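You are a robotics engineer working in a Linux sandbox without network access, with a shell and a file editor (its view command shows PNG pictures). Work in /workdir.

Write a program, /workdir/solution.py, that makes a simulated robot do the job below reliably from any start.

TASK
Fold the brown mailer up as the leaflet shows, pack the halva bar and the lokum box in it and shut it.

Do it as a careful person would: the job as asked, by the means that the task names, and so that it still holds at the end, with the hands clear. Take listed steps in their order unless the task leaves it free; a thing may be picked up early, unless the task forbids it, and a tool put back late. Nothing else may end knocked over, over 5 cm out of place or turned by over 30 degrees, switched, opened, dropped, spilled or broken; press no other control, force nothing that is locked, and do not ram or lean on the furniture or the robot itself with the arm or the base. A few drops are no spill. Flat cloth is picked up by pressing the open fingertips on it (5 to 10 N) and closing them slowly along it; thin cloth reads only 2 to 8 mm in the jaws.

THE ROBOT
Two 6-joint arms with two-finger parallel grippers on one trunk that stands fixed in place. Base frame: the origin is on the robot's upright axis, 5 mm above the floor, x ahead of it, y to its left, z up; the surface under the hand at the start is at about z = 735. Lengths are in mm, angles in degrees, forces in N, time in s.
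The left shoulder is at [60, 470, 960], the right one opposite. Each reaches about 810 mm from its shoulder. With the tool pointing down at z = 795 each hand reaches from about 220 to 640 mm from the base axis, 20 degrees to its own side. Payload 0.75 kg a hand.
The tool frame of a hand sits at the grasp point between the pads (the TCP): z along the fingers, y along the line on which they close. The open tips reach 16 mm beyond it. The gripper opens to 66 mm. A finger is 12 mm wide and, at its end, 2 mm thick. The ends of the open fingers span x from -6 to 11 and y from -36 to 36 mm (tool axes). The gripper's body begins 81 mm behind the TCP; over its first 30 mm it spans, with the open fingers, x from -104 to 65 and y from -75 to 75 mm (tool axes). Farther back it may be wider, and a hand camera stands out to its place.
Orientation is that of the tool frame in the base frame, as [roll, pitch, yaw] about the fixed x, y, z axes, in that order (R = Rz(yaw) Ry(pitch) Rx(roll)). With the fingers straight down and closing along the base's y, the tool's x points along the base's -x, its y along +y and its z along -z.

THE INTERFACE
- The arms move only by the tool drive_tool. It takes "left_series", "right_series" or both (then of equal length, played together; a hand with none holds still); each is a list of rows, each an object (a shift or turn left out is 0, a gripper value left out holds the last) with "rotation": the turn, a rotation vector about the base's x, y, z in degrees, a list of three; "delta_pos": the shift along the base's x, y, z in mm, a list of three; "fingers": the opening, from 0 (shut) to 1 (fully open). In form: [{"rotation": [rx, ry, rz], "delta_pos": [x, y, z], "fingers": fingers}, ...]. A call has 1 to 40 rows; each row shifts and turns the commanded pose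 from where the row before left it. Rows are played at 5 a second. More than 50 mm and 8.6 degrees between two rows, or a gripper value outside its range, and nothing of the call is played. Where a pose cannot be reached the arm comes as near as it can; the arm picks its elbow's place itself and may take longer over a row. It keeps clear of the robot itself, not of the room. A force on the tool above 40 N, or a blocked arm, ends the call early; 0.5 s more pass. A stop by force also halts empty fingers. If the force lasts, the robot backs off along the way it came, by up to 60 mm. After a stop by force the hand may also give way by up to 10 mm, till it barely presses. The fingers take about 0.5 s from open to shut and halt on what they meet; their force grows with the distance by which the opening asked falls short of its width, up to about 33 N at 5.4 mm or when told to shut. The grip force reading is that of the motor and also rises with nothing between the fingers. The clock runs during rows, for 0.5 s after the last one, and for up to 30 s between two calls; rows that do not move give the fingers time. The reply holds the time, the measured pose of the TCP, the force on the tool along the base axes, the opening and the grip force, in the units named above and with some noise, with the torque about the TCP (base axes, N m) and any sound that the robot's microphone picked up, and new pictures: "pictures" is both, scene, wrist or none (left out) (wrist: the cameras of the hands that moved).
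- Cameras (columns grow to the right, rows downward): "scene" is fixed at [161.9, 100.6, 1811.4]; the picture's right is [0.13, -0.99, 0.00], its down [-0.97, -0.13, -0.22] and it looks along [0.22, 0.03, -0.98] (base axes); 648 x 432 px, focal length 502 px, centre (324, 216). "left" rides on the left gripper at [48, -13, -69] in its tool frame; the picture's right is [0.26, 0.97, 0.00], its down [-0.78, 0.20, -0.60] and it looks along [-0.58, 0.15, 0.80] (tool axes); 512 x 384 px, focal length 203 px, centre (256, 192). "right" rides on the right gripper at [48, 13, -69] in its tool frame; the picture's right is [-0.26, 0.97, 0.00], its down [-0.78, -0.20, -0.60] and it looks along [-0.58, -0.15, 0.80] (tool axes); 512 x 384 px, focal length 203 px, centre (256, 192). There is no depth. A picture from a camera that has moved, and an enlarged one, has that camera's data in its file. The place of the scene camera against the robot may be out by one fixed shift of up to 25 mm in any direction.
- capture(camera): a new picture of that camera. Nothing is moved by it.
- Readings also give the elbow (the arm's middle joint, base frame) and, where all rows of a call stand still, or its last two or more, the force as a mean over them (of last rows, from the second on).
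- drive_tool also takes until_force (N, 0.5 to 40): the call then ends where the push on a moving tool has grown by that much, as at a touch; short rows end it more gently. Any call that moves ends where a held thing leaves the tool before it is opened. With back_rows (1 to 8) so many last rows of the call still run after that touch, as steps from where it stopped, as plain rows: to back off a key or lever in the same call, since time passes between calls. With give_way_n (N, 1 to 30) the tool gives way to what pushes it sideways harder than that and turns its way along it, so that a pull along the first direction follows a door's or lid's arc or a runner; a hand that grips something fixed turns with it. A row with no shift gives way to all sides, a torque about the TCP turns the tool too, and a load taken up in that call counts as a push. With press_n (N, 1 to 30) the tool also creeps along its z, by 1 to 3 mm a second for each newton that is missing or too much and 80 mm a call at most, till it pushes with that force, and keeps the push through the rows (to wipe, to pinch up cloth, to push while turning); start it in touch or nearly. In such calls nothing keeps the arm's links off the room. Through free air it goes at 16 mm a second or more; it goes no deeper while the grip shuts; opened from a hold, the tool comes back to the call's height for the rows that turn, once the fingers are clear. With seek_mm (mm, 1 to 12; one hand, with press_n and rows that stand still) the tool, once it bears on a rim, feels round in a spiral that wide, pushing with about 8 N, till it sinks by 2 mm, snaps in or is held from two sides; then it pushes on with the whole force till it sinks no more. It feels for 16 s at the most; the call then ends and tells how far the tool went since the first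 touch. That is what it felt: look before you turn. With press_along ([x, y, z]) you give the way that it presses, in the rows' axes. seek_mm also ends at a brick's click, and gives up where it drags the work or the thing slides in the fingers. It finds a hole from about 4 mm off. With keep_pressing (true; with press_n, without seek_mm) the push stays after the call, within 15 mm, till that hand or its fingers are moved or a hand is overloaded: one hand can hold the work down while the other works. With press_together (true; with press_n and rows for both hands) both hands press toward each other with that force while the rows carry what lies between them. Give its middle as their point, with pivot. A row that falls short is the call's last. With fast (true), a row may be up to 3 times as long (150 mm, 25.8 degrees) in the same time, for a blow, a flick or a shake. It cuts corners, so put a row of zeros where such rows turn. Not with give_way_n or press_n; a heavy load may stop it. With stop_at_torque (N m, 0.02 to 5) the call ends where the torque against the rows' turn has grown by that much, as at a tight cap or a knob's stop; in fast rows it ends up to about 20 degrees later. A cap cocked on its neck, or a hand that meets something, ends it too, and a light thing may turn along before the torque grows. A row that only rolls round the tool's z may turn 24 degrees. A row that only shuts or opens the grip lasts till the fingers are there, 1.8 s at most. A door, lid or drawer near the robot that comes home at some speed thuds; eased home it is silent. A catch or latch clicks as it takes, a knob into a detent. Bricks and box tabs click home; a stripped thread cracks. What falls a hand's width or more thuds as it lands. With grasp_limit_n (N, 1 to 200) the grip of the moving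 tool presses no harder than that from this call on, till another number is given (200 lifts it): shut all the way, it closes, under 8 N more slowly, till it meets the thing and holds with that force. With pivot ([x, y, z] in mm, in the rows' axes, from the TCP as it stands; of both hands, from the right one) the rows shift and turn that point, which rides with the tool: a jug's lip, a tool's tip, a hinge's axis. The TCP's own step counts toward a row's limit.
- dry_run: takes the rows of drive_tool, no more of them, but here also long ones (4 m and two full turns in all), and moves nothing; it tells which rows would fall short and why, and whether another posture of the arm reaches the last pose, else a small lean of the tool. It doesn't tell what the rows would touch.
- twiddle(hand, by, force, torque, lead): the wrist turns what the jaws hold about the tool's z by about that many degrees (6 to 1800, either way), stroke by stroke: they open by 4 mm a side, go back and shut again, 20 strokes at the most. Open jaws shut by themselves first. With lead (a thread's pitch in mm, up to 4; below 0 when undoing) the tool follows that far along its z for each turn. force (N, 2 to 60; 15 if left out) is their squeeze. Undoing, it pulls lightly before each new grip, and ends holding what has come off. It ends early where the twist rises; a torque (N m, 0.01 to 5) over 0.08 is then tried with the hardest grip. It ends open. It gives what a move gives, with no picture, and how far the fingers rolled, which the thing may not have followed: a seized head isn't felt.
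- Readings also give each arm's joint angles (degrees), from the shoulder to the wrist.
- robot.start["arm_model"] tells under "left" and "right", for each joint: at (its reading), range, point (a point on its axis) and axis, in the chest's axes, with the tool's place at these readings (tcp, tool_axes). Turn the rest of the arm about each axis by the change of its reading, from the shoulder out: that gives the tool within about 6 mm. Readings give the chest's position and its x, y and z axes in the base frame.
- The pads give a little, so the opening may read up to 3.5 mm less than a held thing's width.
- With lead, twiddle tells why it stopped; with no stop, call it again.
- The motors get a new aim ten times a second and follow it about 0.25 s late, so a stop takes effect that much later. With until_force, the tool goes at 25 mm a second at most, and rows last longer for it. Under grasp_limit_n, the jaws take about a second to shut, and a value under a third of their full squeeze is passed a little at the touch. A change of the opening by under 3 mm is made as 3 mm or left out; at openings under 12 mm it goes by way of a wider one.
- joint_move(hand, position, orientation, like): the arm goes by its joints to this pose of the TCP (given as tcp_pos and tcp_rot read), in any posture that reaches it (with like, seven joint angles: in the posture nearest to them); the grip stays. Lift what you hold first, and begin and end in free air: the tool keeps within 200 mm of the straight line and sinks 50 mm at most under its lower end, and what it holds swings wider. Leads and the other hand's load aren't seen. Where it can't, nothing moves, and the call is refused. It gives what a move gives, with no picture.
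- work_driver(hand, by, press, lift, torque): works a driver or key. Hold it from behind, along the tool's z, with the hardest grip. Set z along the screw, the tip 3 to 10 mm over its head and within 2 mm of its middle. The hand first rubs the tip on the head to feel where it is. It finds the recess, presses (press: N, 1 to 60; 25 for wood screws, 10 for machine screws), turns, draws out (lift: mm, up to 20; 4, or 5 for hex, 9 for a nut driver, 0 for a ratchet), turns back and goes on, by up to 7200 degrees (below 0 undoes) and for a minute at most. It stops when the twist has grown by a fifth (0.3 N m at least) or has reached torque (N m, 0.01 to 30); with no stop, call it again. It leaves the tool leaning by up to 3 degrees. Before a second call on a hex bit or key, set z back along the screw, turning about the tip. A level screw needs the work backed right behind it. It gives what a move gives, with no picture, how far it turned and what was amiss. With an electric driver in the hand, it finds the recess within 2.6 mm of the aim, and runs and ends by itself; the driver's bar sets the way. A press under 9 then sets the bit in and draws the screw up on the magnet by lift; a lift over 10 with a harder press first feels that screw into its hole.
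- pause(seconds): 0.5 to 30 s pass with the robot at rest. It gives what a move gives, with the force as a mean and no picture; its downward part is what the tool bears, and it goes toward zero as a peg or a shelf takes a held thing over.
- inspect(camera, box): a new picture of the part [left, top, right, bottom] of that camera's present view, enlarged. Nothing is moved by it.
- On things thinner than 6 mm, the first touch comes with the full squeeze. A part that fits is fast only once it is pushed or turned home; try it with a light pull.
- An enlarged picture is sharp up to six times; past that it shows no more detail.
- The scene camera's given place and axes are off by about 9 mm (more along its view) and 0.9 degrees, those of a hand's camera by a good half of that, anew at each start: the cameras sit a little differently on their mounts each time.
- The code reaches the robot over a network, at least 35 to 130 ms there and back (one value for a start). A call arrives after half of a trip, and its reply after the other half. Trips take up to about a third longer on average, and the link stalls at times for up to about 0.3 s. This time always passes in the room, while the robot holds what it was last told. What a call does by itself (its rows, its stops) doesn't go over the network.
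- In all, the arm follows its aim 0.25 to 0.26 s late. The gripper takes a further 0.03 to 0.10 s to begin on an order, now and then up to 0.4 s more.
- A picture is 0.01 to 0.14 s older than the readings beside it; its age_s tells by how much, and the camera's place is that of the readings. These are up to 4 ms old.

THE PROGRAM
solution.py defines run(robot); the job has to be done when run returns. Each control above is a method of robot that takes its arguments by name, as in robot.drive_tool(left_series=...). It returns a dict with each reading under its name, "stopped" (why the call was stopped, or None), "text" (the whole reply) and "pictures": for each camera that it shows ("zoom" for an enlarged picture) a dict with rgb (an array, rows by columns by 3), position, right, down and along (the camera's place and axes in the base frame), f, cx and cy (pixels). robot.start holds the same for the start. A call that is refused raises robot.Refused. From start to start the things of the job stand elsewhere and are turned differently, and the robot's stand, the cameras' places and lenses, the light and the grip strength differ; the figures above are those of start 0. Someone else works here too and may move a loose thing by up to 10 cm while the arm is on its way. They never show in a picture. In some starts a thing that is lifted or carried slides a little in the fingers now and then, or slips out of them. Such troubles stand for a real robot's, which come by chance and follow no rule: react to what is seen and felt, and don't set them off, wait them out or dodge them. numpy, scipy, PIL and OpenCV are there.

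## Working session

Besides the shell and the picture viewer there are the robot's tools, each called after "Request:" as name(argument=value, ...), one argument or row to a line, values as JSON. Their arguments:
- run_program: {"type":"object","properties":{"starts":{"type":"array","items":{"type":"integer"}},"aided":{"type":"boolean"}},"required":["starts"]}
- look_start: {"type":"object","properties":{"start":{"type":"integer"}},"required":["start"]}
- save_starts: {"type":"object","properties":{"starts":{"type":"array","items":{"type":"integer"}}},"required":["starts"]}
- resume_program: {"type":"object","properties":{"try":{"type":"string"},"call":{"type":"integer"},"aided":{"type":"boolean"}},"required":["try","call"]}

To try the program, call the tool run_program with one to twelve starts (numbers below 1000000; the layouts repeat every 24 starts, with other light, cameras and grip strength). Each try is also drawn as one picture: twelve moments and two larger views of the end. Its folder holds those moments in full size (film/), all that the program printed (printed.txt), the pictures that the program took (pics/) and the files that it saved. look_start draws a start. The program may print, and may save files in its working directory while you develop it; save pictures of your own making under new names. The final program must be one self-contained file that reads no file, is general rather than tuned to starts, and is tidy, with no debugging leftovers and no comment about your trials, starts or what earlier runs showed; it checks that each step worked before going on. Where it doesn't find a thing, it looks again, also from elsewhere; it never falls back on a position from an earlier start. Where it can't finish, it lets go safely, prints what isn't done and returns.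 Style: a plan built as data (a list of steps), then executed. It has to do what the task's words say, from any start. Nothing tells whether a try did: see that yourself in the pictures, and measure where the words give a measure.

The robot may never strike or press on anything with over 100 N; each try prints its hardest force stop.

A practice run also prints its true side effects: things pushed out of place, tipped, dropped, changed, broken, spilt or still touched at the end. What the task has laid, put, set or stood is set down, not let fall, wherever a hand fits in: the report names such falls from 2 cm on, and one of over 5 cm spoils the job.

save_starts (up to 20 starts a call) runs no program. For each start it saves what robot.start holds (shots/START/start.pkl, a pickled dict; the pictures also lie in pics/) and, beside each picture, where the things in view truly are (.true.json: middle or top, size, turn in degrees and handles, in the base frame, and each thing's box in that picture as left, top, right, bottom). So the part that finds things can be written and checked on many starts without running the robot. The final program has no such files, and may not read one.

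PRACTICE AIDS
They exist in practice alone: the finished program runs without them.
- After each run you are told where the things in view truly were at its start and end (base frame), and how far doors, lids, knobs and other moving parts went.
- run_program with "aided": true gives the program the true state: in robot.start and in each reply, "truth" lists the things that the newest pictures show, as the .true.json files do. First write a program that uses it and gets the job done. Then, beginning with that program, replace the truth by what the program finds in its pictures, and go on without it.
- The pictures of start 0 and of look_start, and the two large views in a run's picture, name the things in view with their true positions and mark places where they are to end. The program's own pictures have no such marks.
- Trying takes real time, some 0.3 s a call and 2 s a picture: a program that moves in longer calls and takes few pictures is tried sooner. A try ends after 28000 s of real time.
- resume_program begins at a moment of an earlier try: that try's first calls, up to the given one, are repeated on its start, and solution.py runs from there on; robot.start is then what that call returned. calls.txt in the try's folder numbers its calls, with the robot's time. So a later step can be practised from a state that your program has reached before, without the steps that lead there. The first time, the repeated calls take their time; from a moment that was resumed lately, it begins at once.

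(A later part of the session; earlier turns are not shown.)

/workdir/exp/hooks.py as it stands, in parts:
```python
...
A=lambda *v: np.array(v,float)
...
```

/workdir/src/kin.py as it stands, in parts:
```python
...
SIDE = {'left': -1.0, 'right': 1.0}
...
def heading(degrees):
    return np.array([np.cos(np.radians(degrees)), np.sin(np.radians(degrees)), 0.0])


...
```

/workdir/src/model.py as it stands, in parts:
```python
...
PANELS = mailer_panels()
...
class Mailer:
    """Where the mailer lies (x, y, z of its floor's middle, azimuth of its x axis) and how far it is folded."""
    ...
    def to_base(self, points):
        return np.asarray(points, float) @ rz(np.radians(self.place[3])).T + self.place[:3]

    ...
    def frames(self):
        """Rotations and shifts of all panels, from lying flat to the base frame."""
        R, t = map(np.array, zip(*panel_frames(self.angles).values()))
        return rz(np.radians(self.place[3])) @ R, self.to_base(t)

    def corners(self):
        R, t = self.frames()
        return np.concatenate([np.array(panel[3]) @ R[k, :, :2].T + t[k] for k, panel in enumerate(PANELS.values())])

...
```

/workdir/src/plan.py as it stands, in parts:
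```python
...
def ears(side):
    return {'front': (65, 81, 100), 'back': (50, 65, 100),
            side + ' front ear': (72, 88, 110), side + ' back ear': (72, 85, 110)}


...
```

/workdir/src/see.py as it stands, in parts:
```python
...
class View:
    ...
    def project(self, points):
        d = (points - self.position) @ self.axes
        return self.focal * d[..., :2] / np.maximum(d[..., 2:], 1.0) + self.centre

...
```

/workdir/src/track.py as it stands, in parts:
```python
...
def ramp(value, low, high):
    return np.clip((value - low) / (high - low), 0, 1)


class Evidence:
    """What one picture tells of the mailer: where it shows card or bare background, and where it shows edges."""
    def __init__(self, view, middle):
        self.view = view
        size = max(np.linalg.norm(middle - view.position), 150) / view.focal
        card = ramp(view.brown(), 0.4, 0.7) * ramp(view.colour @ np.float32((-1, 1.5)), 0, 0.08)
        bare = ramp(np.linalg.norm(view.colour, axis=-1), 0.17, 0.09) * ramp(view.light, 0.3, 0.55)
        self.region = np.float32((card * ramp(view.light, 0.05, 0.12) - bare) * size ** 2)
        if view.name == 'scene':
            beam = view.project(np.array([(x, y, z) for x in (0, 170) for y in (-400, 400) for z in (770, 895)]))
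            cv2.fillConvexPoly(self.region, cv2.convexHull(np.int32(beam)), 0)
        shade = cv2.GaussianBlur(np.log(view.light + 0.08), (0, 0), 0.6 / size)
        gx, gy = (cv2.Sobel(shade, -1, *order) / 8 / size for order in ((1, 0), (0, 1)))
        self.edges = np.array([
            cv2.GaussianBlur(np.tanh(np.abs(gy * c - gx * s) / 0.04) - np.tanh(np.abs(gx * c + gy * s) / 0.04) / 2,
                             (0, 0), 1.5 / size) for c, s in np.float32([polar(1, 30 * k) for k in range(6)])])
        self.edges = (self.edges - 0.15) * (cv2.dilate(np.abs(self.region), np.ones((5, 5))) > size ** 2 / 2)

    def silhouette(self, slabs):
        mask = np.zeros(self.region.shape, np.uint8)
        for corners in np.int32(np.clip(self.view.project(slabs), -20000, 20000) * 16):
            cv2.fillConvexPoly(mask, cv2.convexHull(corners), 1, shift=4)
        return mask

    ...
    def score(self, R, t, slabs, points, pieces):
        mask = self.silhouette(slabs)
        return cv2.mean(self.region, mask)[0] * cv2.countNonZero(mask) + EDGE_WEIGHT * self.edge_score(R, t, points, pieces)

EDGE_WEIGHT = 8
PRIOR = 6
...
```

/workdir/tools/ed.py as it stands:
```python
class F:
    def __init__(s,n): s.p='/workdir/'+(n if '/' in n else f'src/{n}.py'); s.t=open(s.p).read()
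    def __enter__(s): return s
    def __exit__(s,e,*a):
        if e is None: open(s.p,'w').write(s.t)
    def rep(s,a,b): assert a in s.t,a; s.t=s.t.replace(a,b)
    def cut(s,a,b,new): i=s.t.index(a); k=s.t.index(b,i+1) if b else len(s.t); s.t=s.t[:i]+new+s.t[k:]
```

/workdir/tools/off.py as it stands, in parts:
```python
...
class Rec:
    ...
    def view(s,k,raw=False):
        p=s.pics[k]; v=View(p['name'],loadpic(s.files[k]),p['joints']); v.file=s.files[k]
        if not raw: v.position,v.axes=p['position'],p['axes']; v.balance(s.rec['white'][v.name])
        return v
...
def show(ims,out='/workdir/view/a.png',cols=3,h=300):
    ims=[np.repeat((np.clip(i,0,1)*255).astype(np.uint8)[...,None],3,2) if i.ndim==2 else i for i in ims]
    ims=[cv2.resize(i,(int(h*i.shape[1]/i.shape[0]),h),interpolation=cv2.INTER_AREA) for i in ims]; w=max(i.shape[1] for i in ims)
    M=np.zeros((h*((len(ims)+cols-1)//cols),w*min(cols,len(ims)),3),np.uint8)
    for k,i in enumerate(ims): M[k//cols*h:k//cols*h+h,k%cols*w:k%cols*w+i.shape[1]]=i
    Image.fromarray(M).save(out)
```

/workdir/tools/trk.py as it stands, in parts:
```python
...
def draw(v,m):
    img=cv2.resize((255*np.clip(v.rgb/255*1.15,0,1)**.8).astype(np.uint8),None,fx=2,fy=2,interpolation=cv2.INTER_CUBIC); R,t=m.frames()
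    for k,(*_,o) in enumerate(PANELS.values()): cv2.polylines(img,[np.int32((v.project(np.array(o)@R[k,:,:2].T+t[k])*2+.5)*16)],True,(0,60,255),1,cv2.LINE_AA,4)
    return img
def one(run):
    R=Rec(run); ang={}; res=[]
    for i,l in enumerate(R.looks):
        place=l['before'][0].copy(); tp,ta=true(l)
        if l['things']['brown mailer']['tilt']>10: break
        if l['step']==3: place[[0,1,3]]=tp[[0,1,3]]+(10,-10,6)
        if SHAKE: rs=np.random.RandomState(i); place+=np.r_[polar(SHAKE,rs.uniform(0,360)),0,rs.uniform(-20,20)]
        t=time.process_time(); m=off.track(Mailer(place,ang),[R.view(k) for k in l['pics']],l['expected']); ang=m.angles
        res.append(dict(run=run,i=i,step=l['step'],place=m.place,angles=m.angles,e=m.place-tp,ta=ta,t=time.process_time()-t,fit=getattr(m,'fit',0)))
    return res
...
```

```bash
cd /workdir/tools; python3 trk.py '084_start[239]' 084_start1[28] 084_start29 084_start34 084_start47 '083_*' '081_start[12]0' 2>&1 | cut -c1-120
```

```text
084_start2 1.3s
   13 st 7 [ 0.5 -1.  -0.2] LIn=56(-1)
   14 st 8 [-2.5  1.3 -0.2] 
   15 st 9 [-0.1 -0.1 -0.7] LTo=-23(-0) LIn=23(-0)
   24 st 15 [ 0.3 -1.  -0.2] RIn=40(94) RbEa=83(90) RfEa=83(90)
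   27 st 18 [ 0.  -0.7 -0.5] LfEa=97(90)
   29 st 20 [ 1.  -2.  -0.5] ROu=96(90) LWi=81(92)
084_start3 1.2s
   8 st 4 [ 2.3 -1.3 -0.2] flap=-3(0)
   13 st 8 [-1.7  3.  -1. ] front=87(90)
   21 st 14 [ 0.  -1.  -0.2] LfEa=82(90)
   22 st 14 [-0.3 -0.5 -1. ] RfEa=79(90)
   23 st 15 [ 1.3  0.2 -1. ] RIn=42(94) RbEa=80(90)
   25 st 17 [ 1.6  0.  -1. ] LbEa=83(90)
   27 st 19 [ 0.  -1.5 -1. ] LWi=82(91)
   29 st 21 [ 1.8  0.  -0.7] RIn=40(94)
084_start9 1.2s
   10 st 8 [-1.5  2.3  0. ] 
   16 st 13 [-0.3  0.   0.8] RfEa=96(87)
   20 st 15 [ 0.  -0.7  0. ] RfEa=83(90) RbEa=83(90)
   24 st 18 [0.  0.3 0.2] RWi=83(91)
084_start12 1.2s
   7 st 4 [-2.5  0.   0. ] 
   17 st 13 [0.  1.  0.2] RfEa=98(86)
084_start18 1.3s
   3 st 3 [ 0.3  0.5 -0.5] RbEa=6(0)
   6 st 4 [0.8 2.3 0.2] flap=-3(0)
   7 st 5 [2.  2.5 0. ] 
   9 st 7 [ 0.5 -1.2  0.2] LOu=7(1) flap=2(-3)
   10 st 8 [-0.3 -3.   0. ] RWi=7(0) front=86(90) ROu=8(1)
   17 st 13 [ 1.  -0.7 -0.5] LTo=68(84) LIn=60(96)
   19 st 14 [ 1.  -1.   0.3] LIn=63(95)
   20 st 15 [1.5 0.3 0.2] LTo=64(88) RIn=28(85)
   25 st 18 [1.3 1.  0.5] RbEa=83(90) LbEa=81(90) RIn=22(85)
   27 st 20 [0.7 0.5 0. ] RWi=106(94) LWi=86(93)
   28 st 21 [ 0.3  0.  -0.2] LfEa=81(90) lid=85(92) LTo=58(88)
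084_start29 1.2s
   7 st 4 [0.  0.7 0. ] flap=-4(0)
   19 st 13 [-1.  -0.6  0.2] LTo=67(82) LIn=112(97)
   20 st 14 [ 0.  -1.   0.3] LfEa=96(90)
   21 st 14 [ 0.  -0.5  0.8] ROu=98(90) RfEa=99(90)
   22 st 15 [ 1. -1.  1.] LTo=65(91) LIn=112(88)
   23 st 16 [ 0.  -1.   0.8] LbEa=97(90)
   25 st 18 [-1.3  0.   0. ] RbEa=83(90)
   27 st 20 [0.  0.3 0.5] RfEa=103(90)
084_start34 1.2s
   7 st 4 [-1.5  0.3  0. ] flap=3(0)
   14 st 10 [-0.4 -0.3 -0.2] ROu=-9(0)
   17 st 13 [ 0.   0.  -0.5] RfEa=95(86)
   18 st 13 [-2.  -1.  -0.5] LbEa=80(90) LfEa=81(90) LOu=97(90)
   19 st 14 [-3.  -0.3  0. ] LfEa=75(90) LIn=97(110)
   20 st 14 [ 0.   0.7 -1. ] RfEa=81(90) LfEa=82(90) ROu=105(90) RTo=36(84)
   21 st 15 [-0.5  1.2 -1. ] RbEa=81(90) ROu=96(90) RTo=71(84)
   25 st 19 [ 0.  -0.3 -0.8] flap=-8(-3) RWi=90(97)
   27 st 21 [-1.   0.5 -0.8] LWi=81(90)
084_start47 1.3s
   2 st 2 [0. 0. 0.] RIn=-14(0)
   10 st 7 [1.3 4.  0.2] front=89(86) RbEa=-11(0) lid=-1(2)
   11 st 8 [1.2 2.  0.7] RWi=-7(0)
   13 st 9 [1.  2.5 0. ] 
   14 st 10 [0.  2.  0.2] RIn=-18(0)
   15 st 11 [1.  2.2 0.3] RIn=-12(1) RTo=14(1)
   17 st 13 [1. 2. 0.] RfEa=96(88)
   18 st 13 [-0.8  1.   1. ] LIn=48(95)
   20 st 14 [0.3 2.  0.3] RfEa=80(90)
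   21 st 15 [1.  1.3 0.2] LfEa=99(90) RIn=44(95)
   25 st 19 [0.  0.8 0.2] LTo=74(87) RIn=38(95)
   26 st 20 [-0.2  1.   1.2] LfEa=106(90) LbEa=80(90)
   27 st 21 [2.  1.  0.5] LIn=108(93) RIn=30(95)
083_start13 2.3s
   0 st 13 [ 57.  82. -17.] LIn=-12(1) RWi=-23(0) ROu=-25(42) RfEa=-47(90) RbEa=-27(85) LfEa=-15(89) LbEa=5(84) back=-34
   1 st 13 [ 258. -110.    0.] LIn=124(103) RWi=-8(0) LTo=246(76) RfEa=-32(87) RbEa=-12(84) LOu=4(90) LfEa=24(90) LbEa=-
   2 st 14 [-174.  -96.   20.] LTo=256(77) RbEa=20(84) LWi=73(0) LOu=82(90) LfEa=58(90) LbEa=56(90) back=40(83) front=30
   3 st 14 [37. 34. 21.] RIn=149(102) RTo=242(77) RWi=50(0) LTo=254(79) ROu=3(90) RfEa=-17(90) LWi=44(0) LOu=36(90) LbEa
   4 st 15 [61. 51. 17.] RIn=119(89) RTo=174(90) RWi=67(0) LTo=52(85) ROu=-48(90) RbEa=20(90) LOu=142(90) LfEa=147(90)
   5 st 16 [66. 60. 18.] RIn=107(89) RTo=168(90) RWi=49(0) LTo=56(85) ROu=-32(90) RbEa=10(90) LOu=146(90) LfEa=155(90) L
   6 st 17 [77. 30. 19.] RTo=152(90) RWi=55(0) ROu=-20(90) RbEa=32(90) LOu=125(90)
   7 st 18 [69. 61. 17.] RWi=152(92) LTo=61(85) ROu=-38(90) RbEa=11(90) LWi=48(0) LOu=121(90) LbEa=19(90)
   8 st 19 [80. 63. 20.] ROu=-76(90) RfEa=-30(90) RbEa=32(90) LWi=16(93) LOu=149(90) flap=-26(-3)
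   9 st 20 [80.7 55.  12. ] RWi=164(92) ROu=-94(90) RbEa=46(90) LWi=-1(93) LfEa=154(90) LbEa=-25(90)
   10 st 21 [48.5 45.3 20.5] RTo=161(90) ROu=-106(90) RfEa=-60(90) RbEa=27(90) LWi=50(93)
081_start10 1.1s
   10 st 8 [-2.5  2.3 -1. ] 
   12 st 9 [-2.3  0.  -0.2] 
   17 st 13 [ 1.   0.  -0.5] LOu=111(90) LTo=108(80)
   18 st 14 [-1.  1.  0.] LbEa=82(90) LTo=94(80) LIn=86(101)
   19 st 14 [ 0.3  0.5 -0.2] LTo=100(79) LfEa=82(90) RfEa=81(90) ROu=96(90)
   20 st 15 [0.  0.7 0. ] LOu=98(90) RbEa=83(90) RTo=69(91)
   21 st 16 [ 1.   0.  -0.8] RTo=64(91) RIn=103(88)
   22 st 17 [-1.   0.8 -0.5] LbEa=82(90)
   23 st 17 [-1.   0.3 -0.5] lid=-2(2)
   27 st 17 [0.  0.7 0. ] LbEa=79(90)
081_start20 1.2s
   0 st 0 [-159.  189.  -28.] RWi=18(0) lid=-15(-0) LOu=-43(-0) flap=7(-0)
   1 st 0 [-159.   187.5  -28. ] 
place rms [26.7 21.4  4.4] front:16.3 back:19.1 lid:2.5 flap:2.9 ear:26.0 outer:31.3 wing:25.2
```

```bash
cd /workdir/tools; cat > tv.py <<'EOF'
"""tv.py run:look ... : tracked wireframe, evidence with silhouette"""
from trk import *
out={(r['run'],r['i']):r for res in pickle.load(open('/workdir/view/trk.pkl','rb')) for r in res}; ims=[]
for a in sys.argv[1:]:
    run,i=a.split(':')[:2]; R=Rec(run); l=R.looks[int(i)]; r=out.get((run,int(i))); m=Mailer(r['place'],r['angles']) if r else Mailer(*l['found']); row=[]; row2=[]
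    for k in l['pics']:
        v=R.view(k); px=np.clip(v.project(m.corners()),0,v.size); c=(px.min(0)+px.max(0))/2; h=np.ptp(px,axis=0).max()/2+12
        def crop(img,s): return cv2.warpAffine(img,np.array([[150/h/s,0,150-c[0]*150/h],[0,150/h/s,150-c[1]*150/h]]),(300,300))
        e=Evidence(v,m.to_base((0,20,40))); Rs,t=m.frames(); mask=e.silhouette(SLABS@Rs.transpose(0,2,1)+t[:,None]); g=e.region/np.abs(e.region).max()
        ev=np.uint8(np.dstack([127+127*g,127+127*g,mask*255]))
        row.append(crop(draw(v,m) if a.count(':')<2 else cv2.resize(v.rgb,None,fx=2,fy=2),2)); row2.append(crop(ev,1))
    ims+=row+row2
show(ims,cols=6,h=260)
EOF
python3 tv.py 084_start34:20 084_start18:10 084_start18:27 084_start47:10
```

```text
(no output)
```

View /workdir/view/a.png

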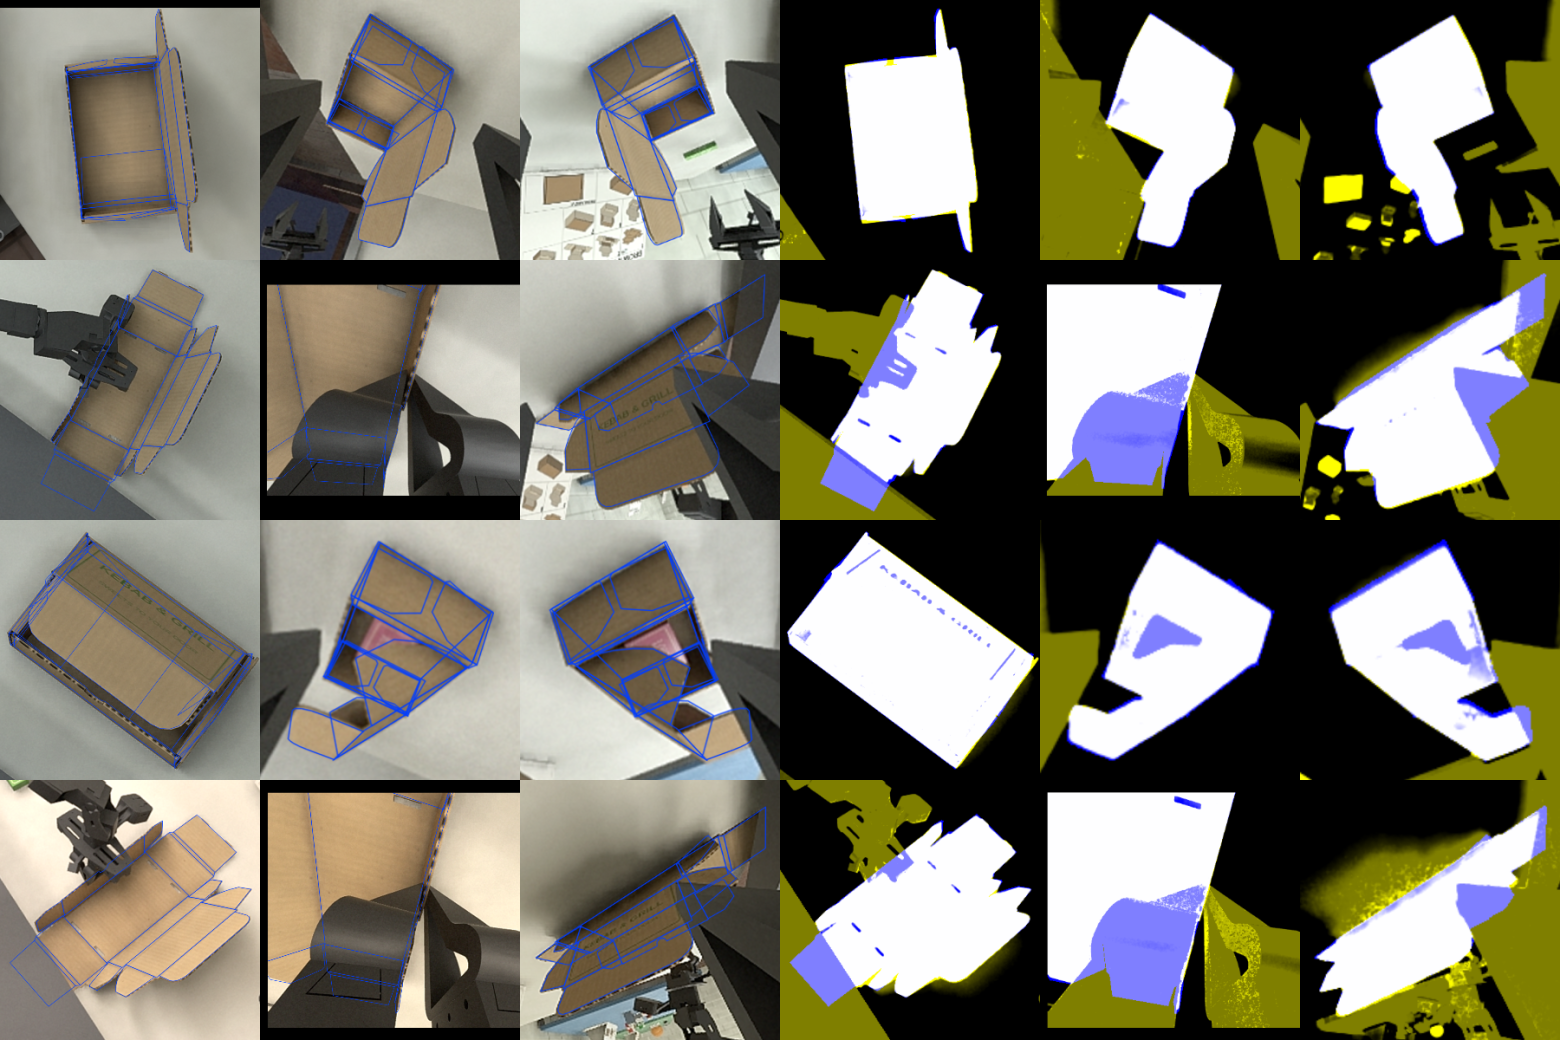

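```bash
cd /workdir && PYTHONPATH=tools python3 - <<'EOF'
from ed import F
with F('track') as f:
    f.rep("""        self.region = np.float32((card * ramp(view.light, 0.05, 0.12) - bare) * size ** 2)
""","""        region = np.float32((card * ramp(view.light, 0.05, 0.12) - bare) * size ** 2)
        self.region = (region + cv2.dilate(region, None)) / 2  # drawn shapes come out half a pixel too large
""")
    f.cut("EDGE_WEIGHT = 8",None,'''    def mismatch(self, slabs):
        """The area in which the picture contradicts the drawing, and the area in which it bears it out."""
        mask = self.silhouette(slabs)
        around = cv2.dilate(mask, None, iterations=25) > cv2.dilate(mask, None, iterations=2)
        inside = self.region[cv2.erode(mask, None, iterations=2) > 0]
        return self.region[around].clip(0).sum() - inside.clip(None, 0).sum(), inside.clip(0).sum()

EDGE_WEIGHT = 8
PRIOR = 6


def drawing(mailer):
    (R, t), (number, points, pieces) = mailer.frames(), CUT_EDGES
    return (R, t, SLABS @ R.transpose(0, 2, 1) + t[:, None],
            np.einsum('nij,nj->ni', R[number], points) + t[number], np.einsum('nij,nj->ni', R[number], pieces))


def possible(place, angles):
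    """The nearest state that the mailer can be in: a side wall stays upright only if it is locked over its ears."""
    mailer = Mailer(place, zip(PANELS, np.clip(angles, -30, 150).tolist()))
    for side in SIDE:
        if mailer[side + ' outer'] > 82:
            for name, angle in (('outer', 90), ('top', 85), ('inner', 95), ('front ear', 90), ('back ear', 90)):
                mailer.angles[f'{side} {name}'] = angle
    return mailer


def track(mailer, views, expected):
    """The mailer as these pictures show it, and the share of it that does not fit them.

    `expected` gives the likely angles of the hinges just worked on.
    """
    evidence = [Evidence(view, mailer.to_base((0, 20, 40))) for view in views]
    before, after = (np.r_[mailer.place, [angles.get(name, mailer[name]) for name in PANELS]]
                     for angles in ({}, expected))
    unit = dict(zip(['x', 'y', 'z', 'yaw', *PANELS], np.eye(len(before))))
    firmness = sum(unit[name] * (2 if name in expected else PRIOR) for name in PANELS)

    @functools.lru_cache(None)
    def scored(x):
        drawn = drawing(possible(x[:4], x[4:]))
        return sum(one.score(*drawn) for one in evidence) - firmness @ np.abs(x - after)

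    def best(candidates):
        return max(candidates, key=lambda x: scored(tuple(x.round(4))))

    def climb(x, moves, steps):
        for step in steps:
            for _ in range(10):
                start = x
                for move in moves:
                    x = best([x, x - step * move, x + step * move])
                if x is start:
                    break
        return x

    across = heading(mailer.place[3])[:2] @ [unit['x'], unit['y']]
    along = heading(mailer.place[3] + 90)[:2] @ [unit['x'], unit['y']]
    placing = [across, along, unit['yaw'] / 3, unit['yaw'] / 3 + across / 2]
    folding = [unit[name] / (3 if name in ('back', 'lid') else 1) for name in PANELS if name in expected
               or (mailer[name] > 3 and name.endswith(('front', 'back', 'lid', 'flap', 'outer')))]
    if after @ unit['back'] > 20:
        folding += [unit['flap'], unit['back'] - 1.5 * unit['lid'], unit['lid'] / 2 - 1.5 * unit['flap'],
                    along + unit['back'] / 3]
    x = best([climb(climb(x, placing, (32, 16, 8)), placing + folding, (16, 8, 4)) for x in (after, before)])
    for name in expected:
        x = best([x, *(x + unit[name] * (angle - x @ unit[name]) for angle in range(0, 121, 4))])
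    x = climb(x, placing + folding, (6, 3, 1.5, 0.7))
    mailer = possible(x[:4], x[4:])
    against, backed = np.sum([one.mismatch(drawing(mailer)[2]) for one in evidence], axis=0)
    return mailer, against / (against + backed + 1)
''')
with F('tools/trk.py') as f:
    f.rep("m=off.track(","m,fit=off.track(")
    f.rep("fit=getattr(m,'fit',0)","fit=fit")
    f.rep("""{np.mean([r['t'] for r in res]):.1f}s\"""","""{np.mean([r['t'] for r in res]):.1f}s misfit {max((round(float(r['fit']),3),r['i']) for r in res)}\"""")
EOF
cd tools; cat > all.sh <<'EOF'
python3 trk.py '084_start[239]' 084_start1[28] 084_start29 084_start34 084_start47 081_start10 "$@" 2>&1 | cut -c1-120
EOF
sh all.sh
```

```text
084_start2 1.0s misfit (0.029, 13)
   12 st 6 [-0.  -1.6 -0.3] RfEa=0(-8) LfEa=0(-8)
   22 st 14 [ 0.  -0.5  0. ] lid=-3(0)
   28 st 19 [-0.  -1.5 -0.3] flap=1(-3)
084_start3 1.0s misfit (0.024, 19)
   11 st 6 [ 2.1 -1.1 -0.6] RfEa=0(-7) LfEa=0(-7)
   25 st 17 [ 0.7  0.  -1.2] 
   27 st 19 [ 0.  -0.7 -1.1] flap=1(-2)
084_start9 1.1s misfit (0.02, 18)
   8 st 6 [ 0.3  0.3 -0.1] RfEa=0(-8) LfEa=0(-8)
   24 st 18 [-0.   0.3  0.5] RWi=84(91)
   26 st 20 [-0.7  0.9  0. ] ROu=82(90)
   27 st 21 [ 0.5  0.3 -0.2] lid=85(91)
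084_start12 0.9s misfit (0.024, 17)
   9 st 6 [0.2 1.1 0. ] LfEa=0(-9) RfEa=0(-9)
084_start18 1.1s misfit (0.048, 16)
   6 st 4 [1.8 2.3 0.3] 
   8 st 6 [ 1.5  2.1 -0.1] LfEa=0(-7) flap=20(25) RfEa=0(-7)
   10 st 8 [ 0.8 -0.5 -0.3] lid=-3(1)
   28 st 21 [0.  3.7 0.1] ROu=82(90)
084_start29 1.1s misfit (0.031, 18)
   10 st 6 [ 0.6  1.1 -0.5] LfEa=0(-9) RfEa=0(-9)
   12 st 8 [-0.8 -0.3  0.6] lid=-3(1)
   27 st 20 [-0.8  1.   0.5] ROu=82(90)
   28 st 21 [-2.   2.2  0.5] 
084_start34 1.1s misfit (0.034, 19)
   9 st 6 [-1.1  0.2  0.2] RfEa=0(-7) LfEa=0(-7)
   18 st 13 [-1.  -0.1 -0.8] LTo=85(70) LIn=95(107)
   25 st 19 [-1.5 -0.3 -0.5] flap=-7(-3)
084_start47 1.1s misfit (0.048, 17)
   9 st 6 [-0.4  1.5  0.4] LfEa=0(-8) RfEa=0(-8) flap=18(26)
   15 st 11 [0.4 2.4 0.3] 
   20 st 14 [0.3 2.1 0.5] ROu=79(90)
   21 st 15 [0.3 2.3 0.5] RbEa=83(90)
   22 st 16 [-0.3  2.6  0.7] 
   24 st 18 [0.4 2.2 0.2] 
   27 st 21 [0.4 2.7 0.6] 
081_start10 1.0s misfit (0.047, 27)
   8 st 6 [-1.5  1.1  0.2] LfEa=0(-8) RfEa=0(-8)
   19 st 14 [-1.2  1.2 -0.2] ROu=82(90) RIn=56(99)
   22 st 17 [-3.9  2.  -0.3] back=87(91) lid=5(-1) LOu=82(90) front=39(89)
place rms [0.9 0.9 0.4] front:6.0 back:1.3 lid:1.3 flap:1.3 ear:1.5 outer:3.2 wing:2.5
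```

```bash
cd /workdir/tools; python3 tv.py 081_start10:22 084_start9:27 084_start47:9 084_start47:17; sed -i 's/ outer.\] > 82:/ outer'"'"'] > 66:/' ../src/track.py; grep -n "> 66" ../src/track.py; sh all.sh EDGE_WEIGHT=3 | grep -v "st 6 .*([-0-9]*)$"
```

```text
101:        if mailer[side + ' outer'] > 66:
084_start2 0.9s misfit (0.029, 13)
   11 st 5 [1.1 0.3 0.5] front=22(25)
   14 st 8 [-1.  2.  0.] lid=-2(1)
084_start3 1.0s misfit (0.024, 19)
   25 st 17 [ 0.8  0.  -1.2] 
084_start9 1.1s misfit (0.021, 18)
   24 st 18 [-0.   0.3  0.5] RWi=84(91)
   27 st 21 [0.5 0.3 0. ] lid=86(91)
084_start12 0.8s misfit (0.024, 17)
   10 st 7 [-0.4 -1.5  0.5] back=53(50) lid=-3(0)
084_start18 1.1s misfit (0.048, 16)
   5 st 4 [1.2 2.9 0. ] front=9(5)
   6 st 4 [1.4 2.5 0.2] 
   10 st 8 [ 0.4 -3.8  0. ] lid=-6(1) back=79(73) front=85(90)
084_start29 1.0s misfit (0.03, 18)
   12 st 8 [-0.9 -1.8  0.8] lid=-3(1)
084_start34 1.0s misfit (0.034, 19)
   8 st 5 [-0.2  1.1 -0.4] front=22(25)
   10 st 7 [-0.9  2.3 -0.3] 
   18 st 13 [-1.   0.2 -0.8] LTo=85(70) LIn=95(107)
   19 st 14 [-0.  -0.3 -0.8] lid=-4(0) back=94(91)
   25 st 19 [-0.7 -0.3 -0.7] flap=-6(-3)
   26 st 20 [-2.5 -0.1 -0.7] 
084_start47 1.0s misfit (0.048, 17)
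   11 st 8 [ 1.6 -0.6  1.3] lid=-2(1)
   12 st 9 [0.2 2.4 0.2] 
   15 st 11 [0.7 2.5 0.3] 
081_start10 0.9s misfit (0.051, 26)
   7 st 5 [0.  0.4 0.2] front=22(25)
   10 st 8 [-2.6  0.2 -1. ] 
   22 st 17 [-0.4  0.3 -0.2] front=28(89)
place rms [0.8 0.9 0.4] front:7.3 back:1.7 lid:1.5 flap:1.1 ear:1.0 outer:0.7 wing:2.5
```

View /workdir/view/a.png

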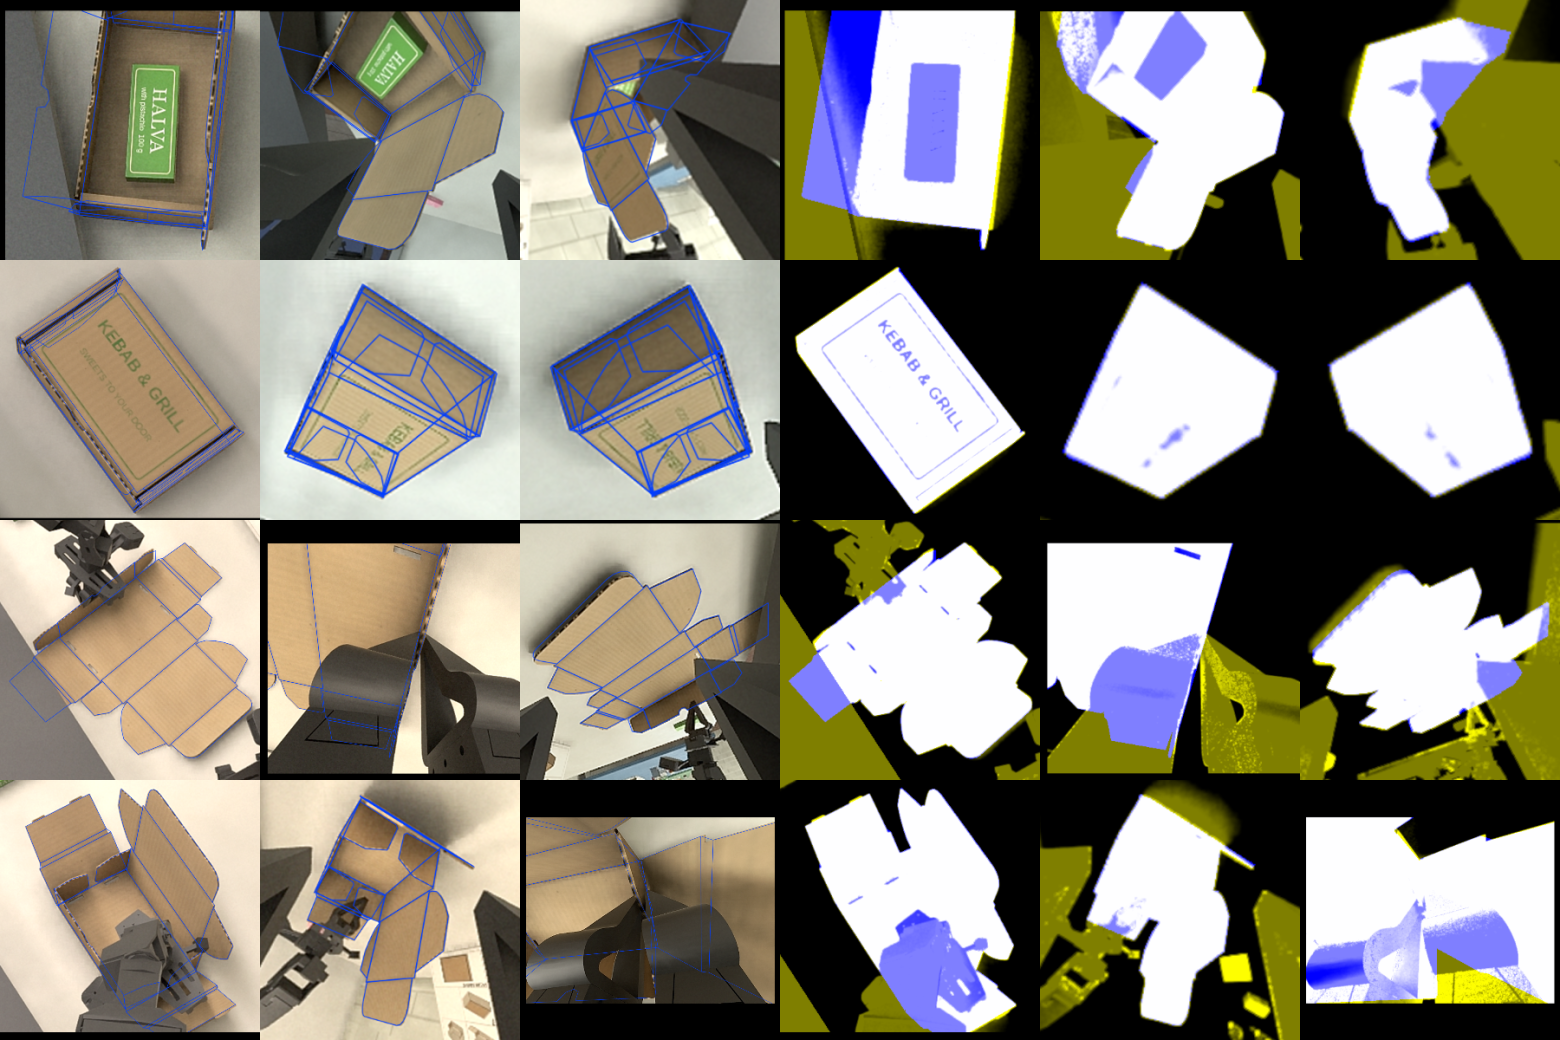

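```bash
cd /workdir/tools; python3 - <<'EOF'
from trk import *
out=pickle.load(open('/workdir/view/trk.pkl','rb')); I=[];O=[]
for res in out:
    R=Rec(res[0]['run'])
    for r in res[3::3]:
        m=Mailer(r['place'],r['angles'])
        if abs(m['front']-r['ta'].get('front',m['front']))>10: continue
        for k in R.looks[r['i']]['pics']:
            v=R.view(k); e=Evidence(v,m.to_base((0,20,40))); mask=e.silhouette(drawing(m)[2]); D=np.dstack([v.colour,v.light])
            I.append(D[cv2.erode(mask,None,iterations=2)>0][::7]); O.append(D[cv2.dilate(mask,None,iterations=3)==0][::7])
ims=[]
for lo,hi in((.03,.1),(.1,.16),(.16,.24),(.24,.35),(.35,.5),(.5,.8)):
    ch=[]
    for A in(np.concatenate(O),np.concatenate(I)):
        a=A[(A[:,2]>lo)&(A[:,2]<hi)]; H=np.histogram2d(a[:,1],a[:,0],100,[[-.2,.8],[-.2,.8]])[0]; ch.append(np.log1p(H)/8)
    im=np.uint8(np.clip(np.dstack([ch[0],ch[1],0*H]),0,1)*255); im[::10,:,2]=160; im[:,::10,2]=160; im[20,:,2]=im[:,20,2]=255; ims.append(cv2.resize(im[::-1],(300,300),interpolation=0))
show(ims,cols=3)
EOF
```

```text
(no output)
```

View /workdir/view/a.png

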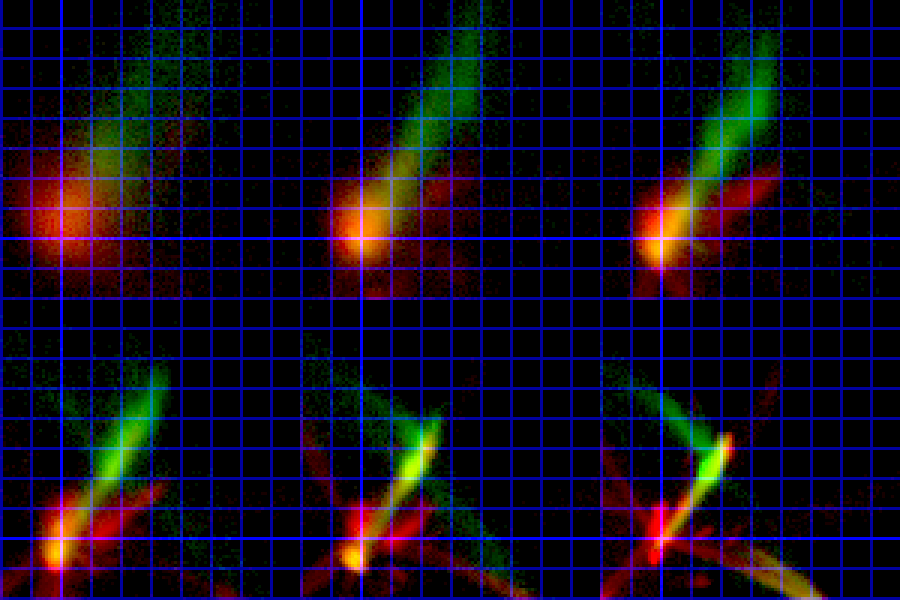

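```bash
cd /workdir && ls && wc -l src/*.py
```

```text
exp
old
pics
runs
shots
solution.py
src
start0
tools
view
  222 src/arms.py
  619 src/job.py
  104 src/kin.py
  115 src/model.py
   70 src/plan.py
  329 src/see.py
  150 src/track.py
 1609 total
```

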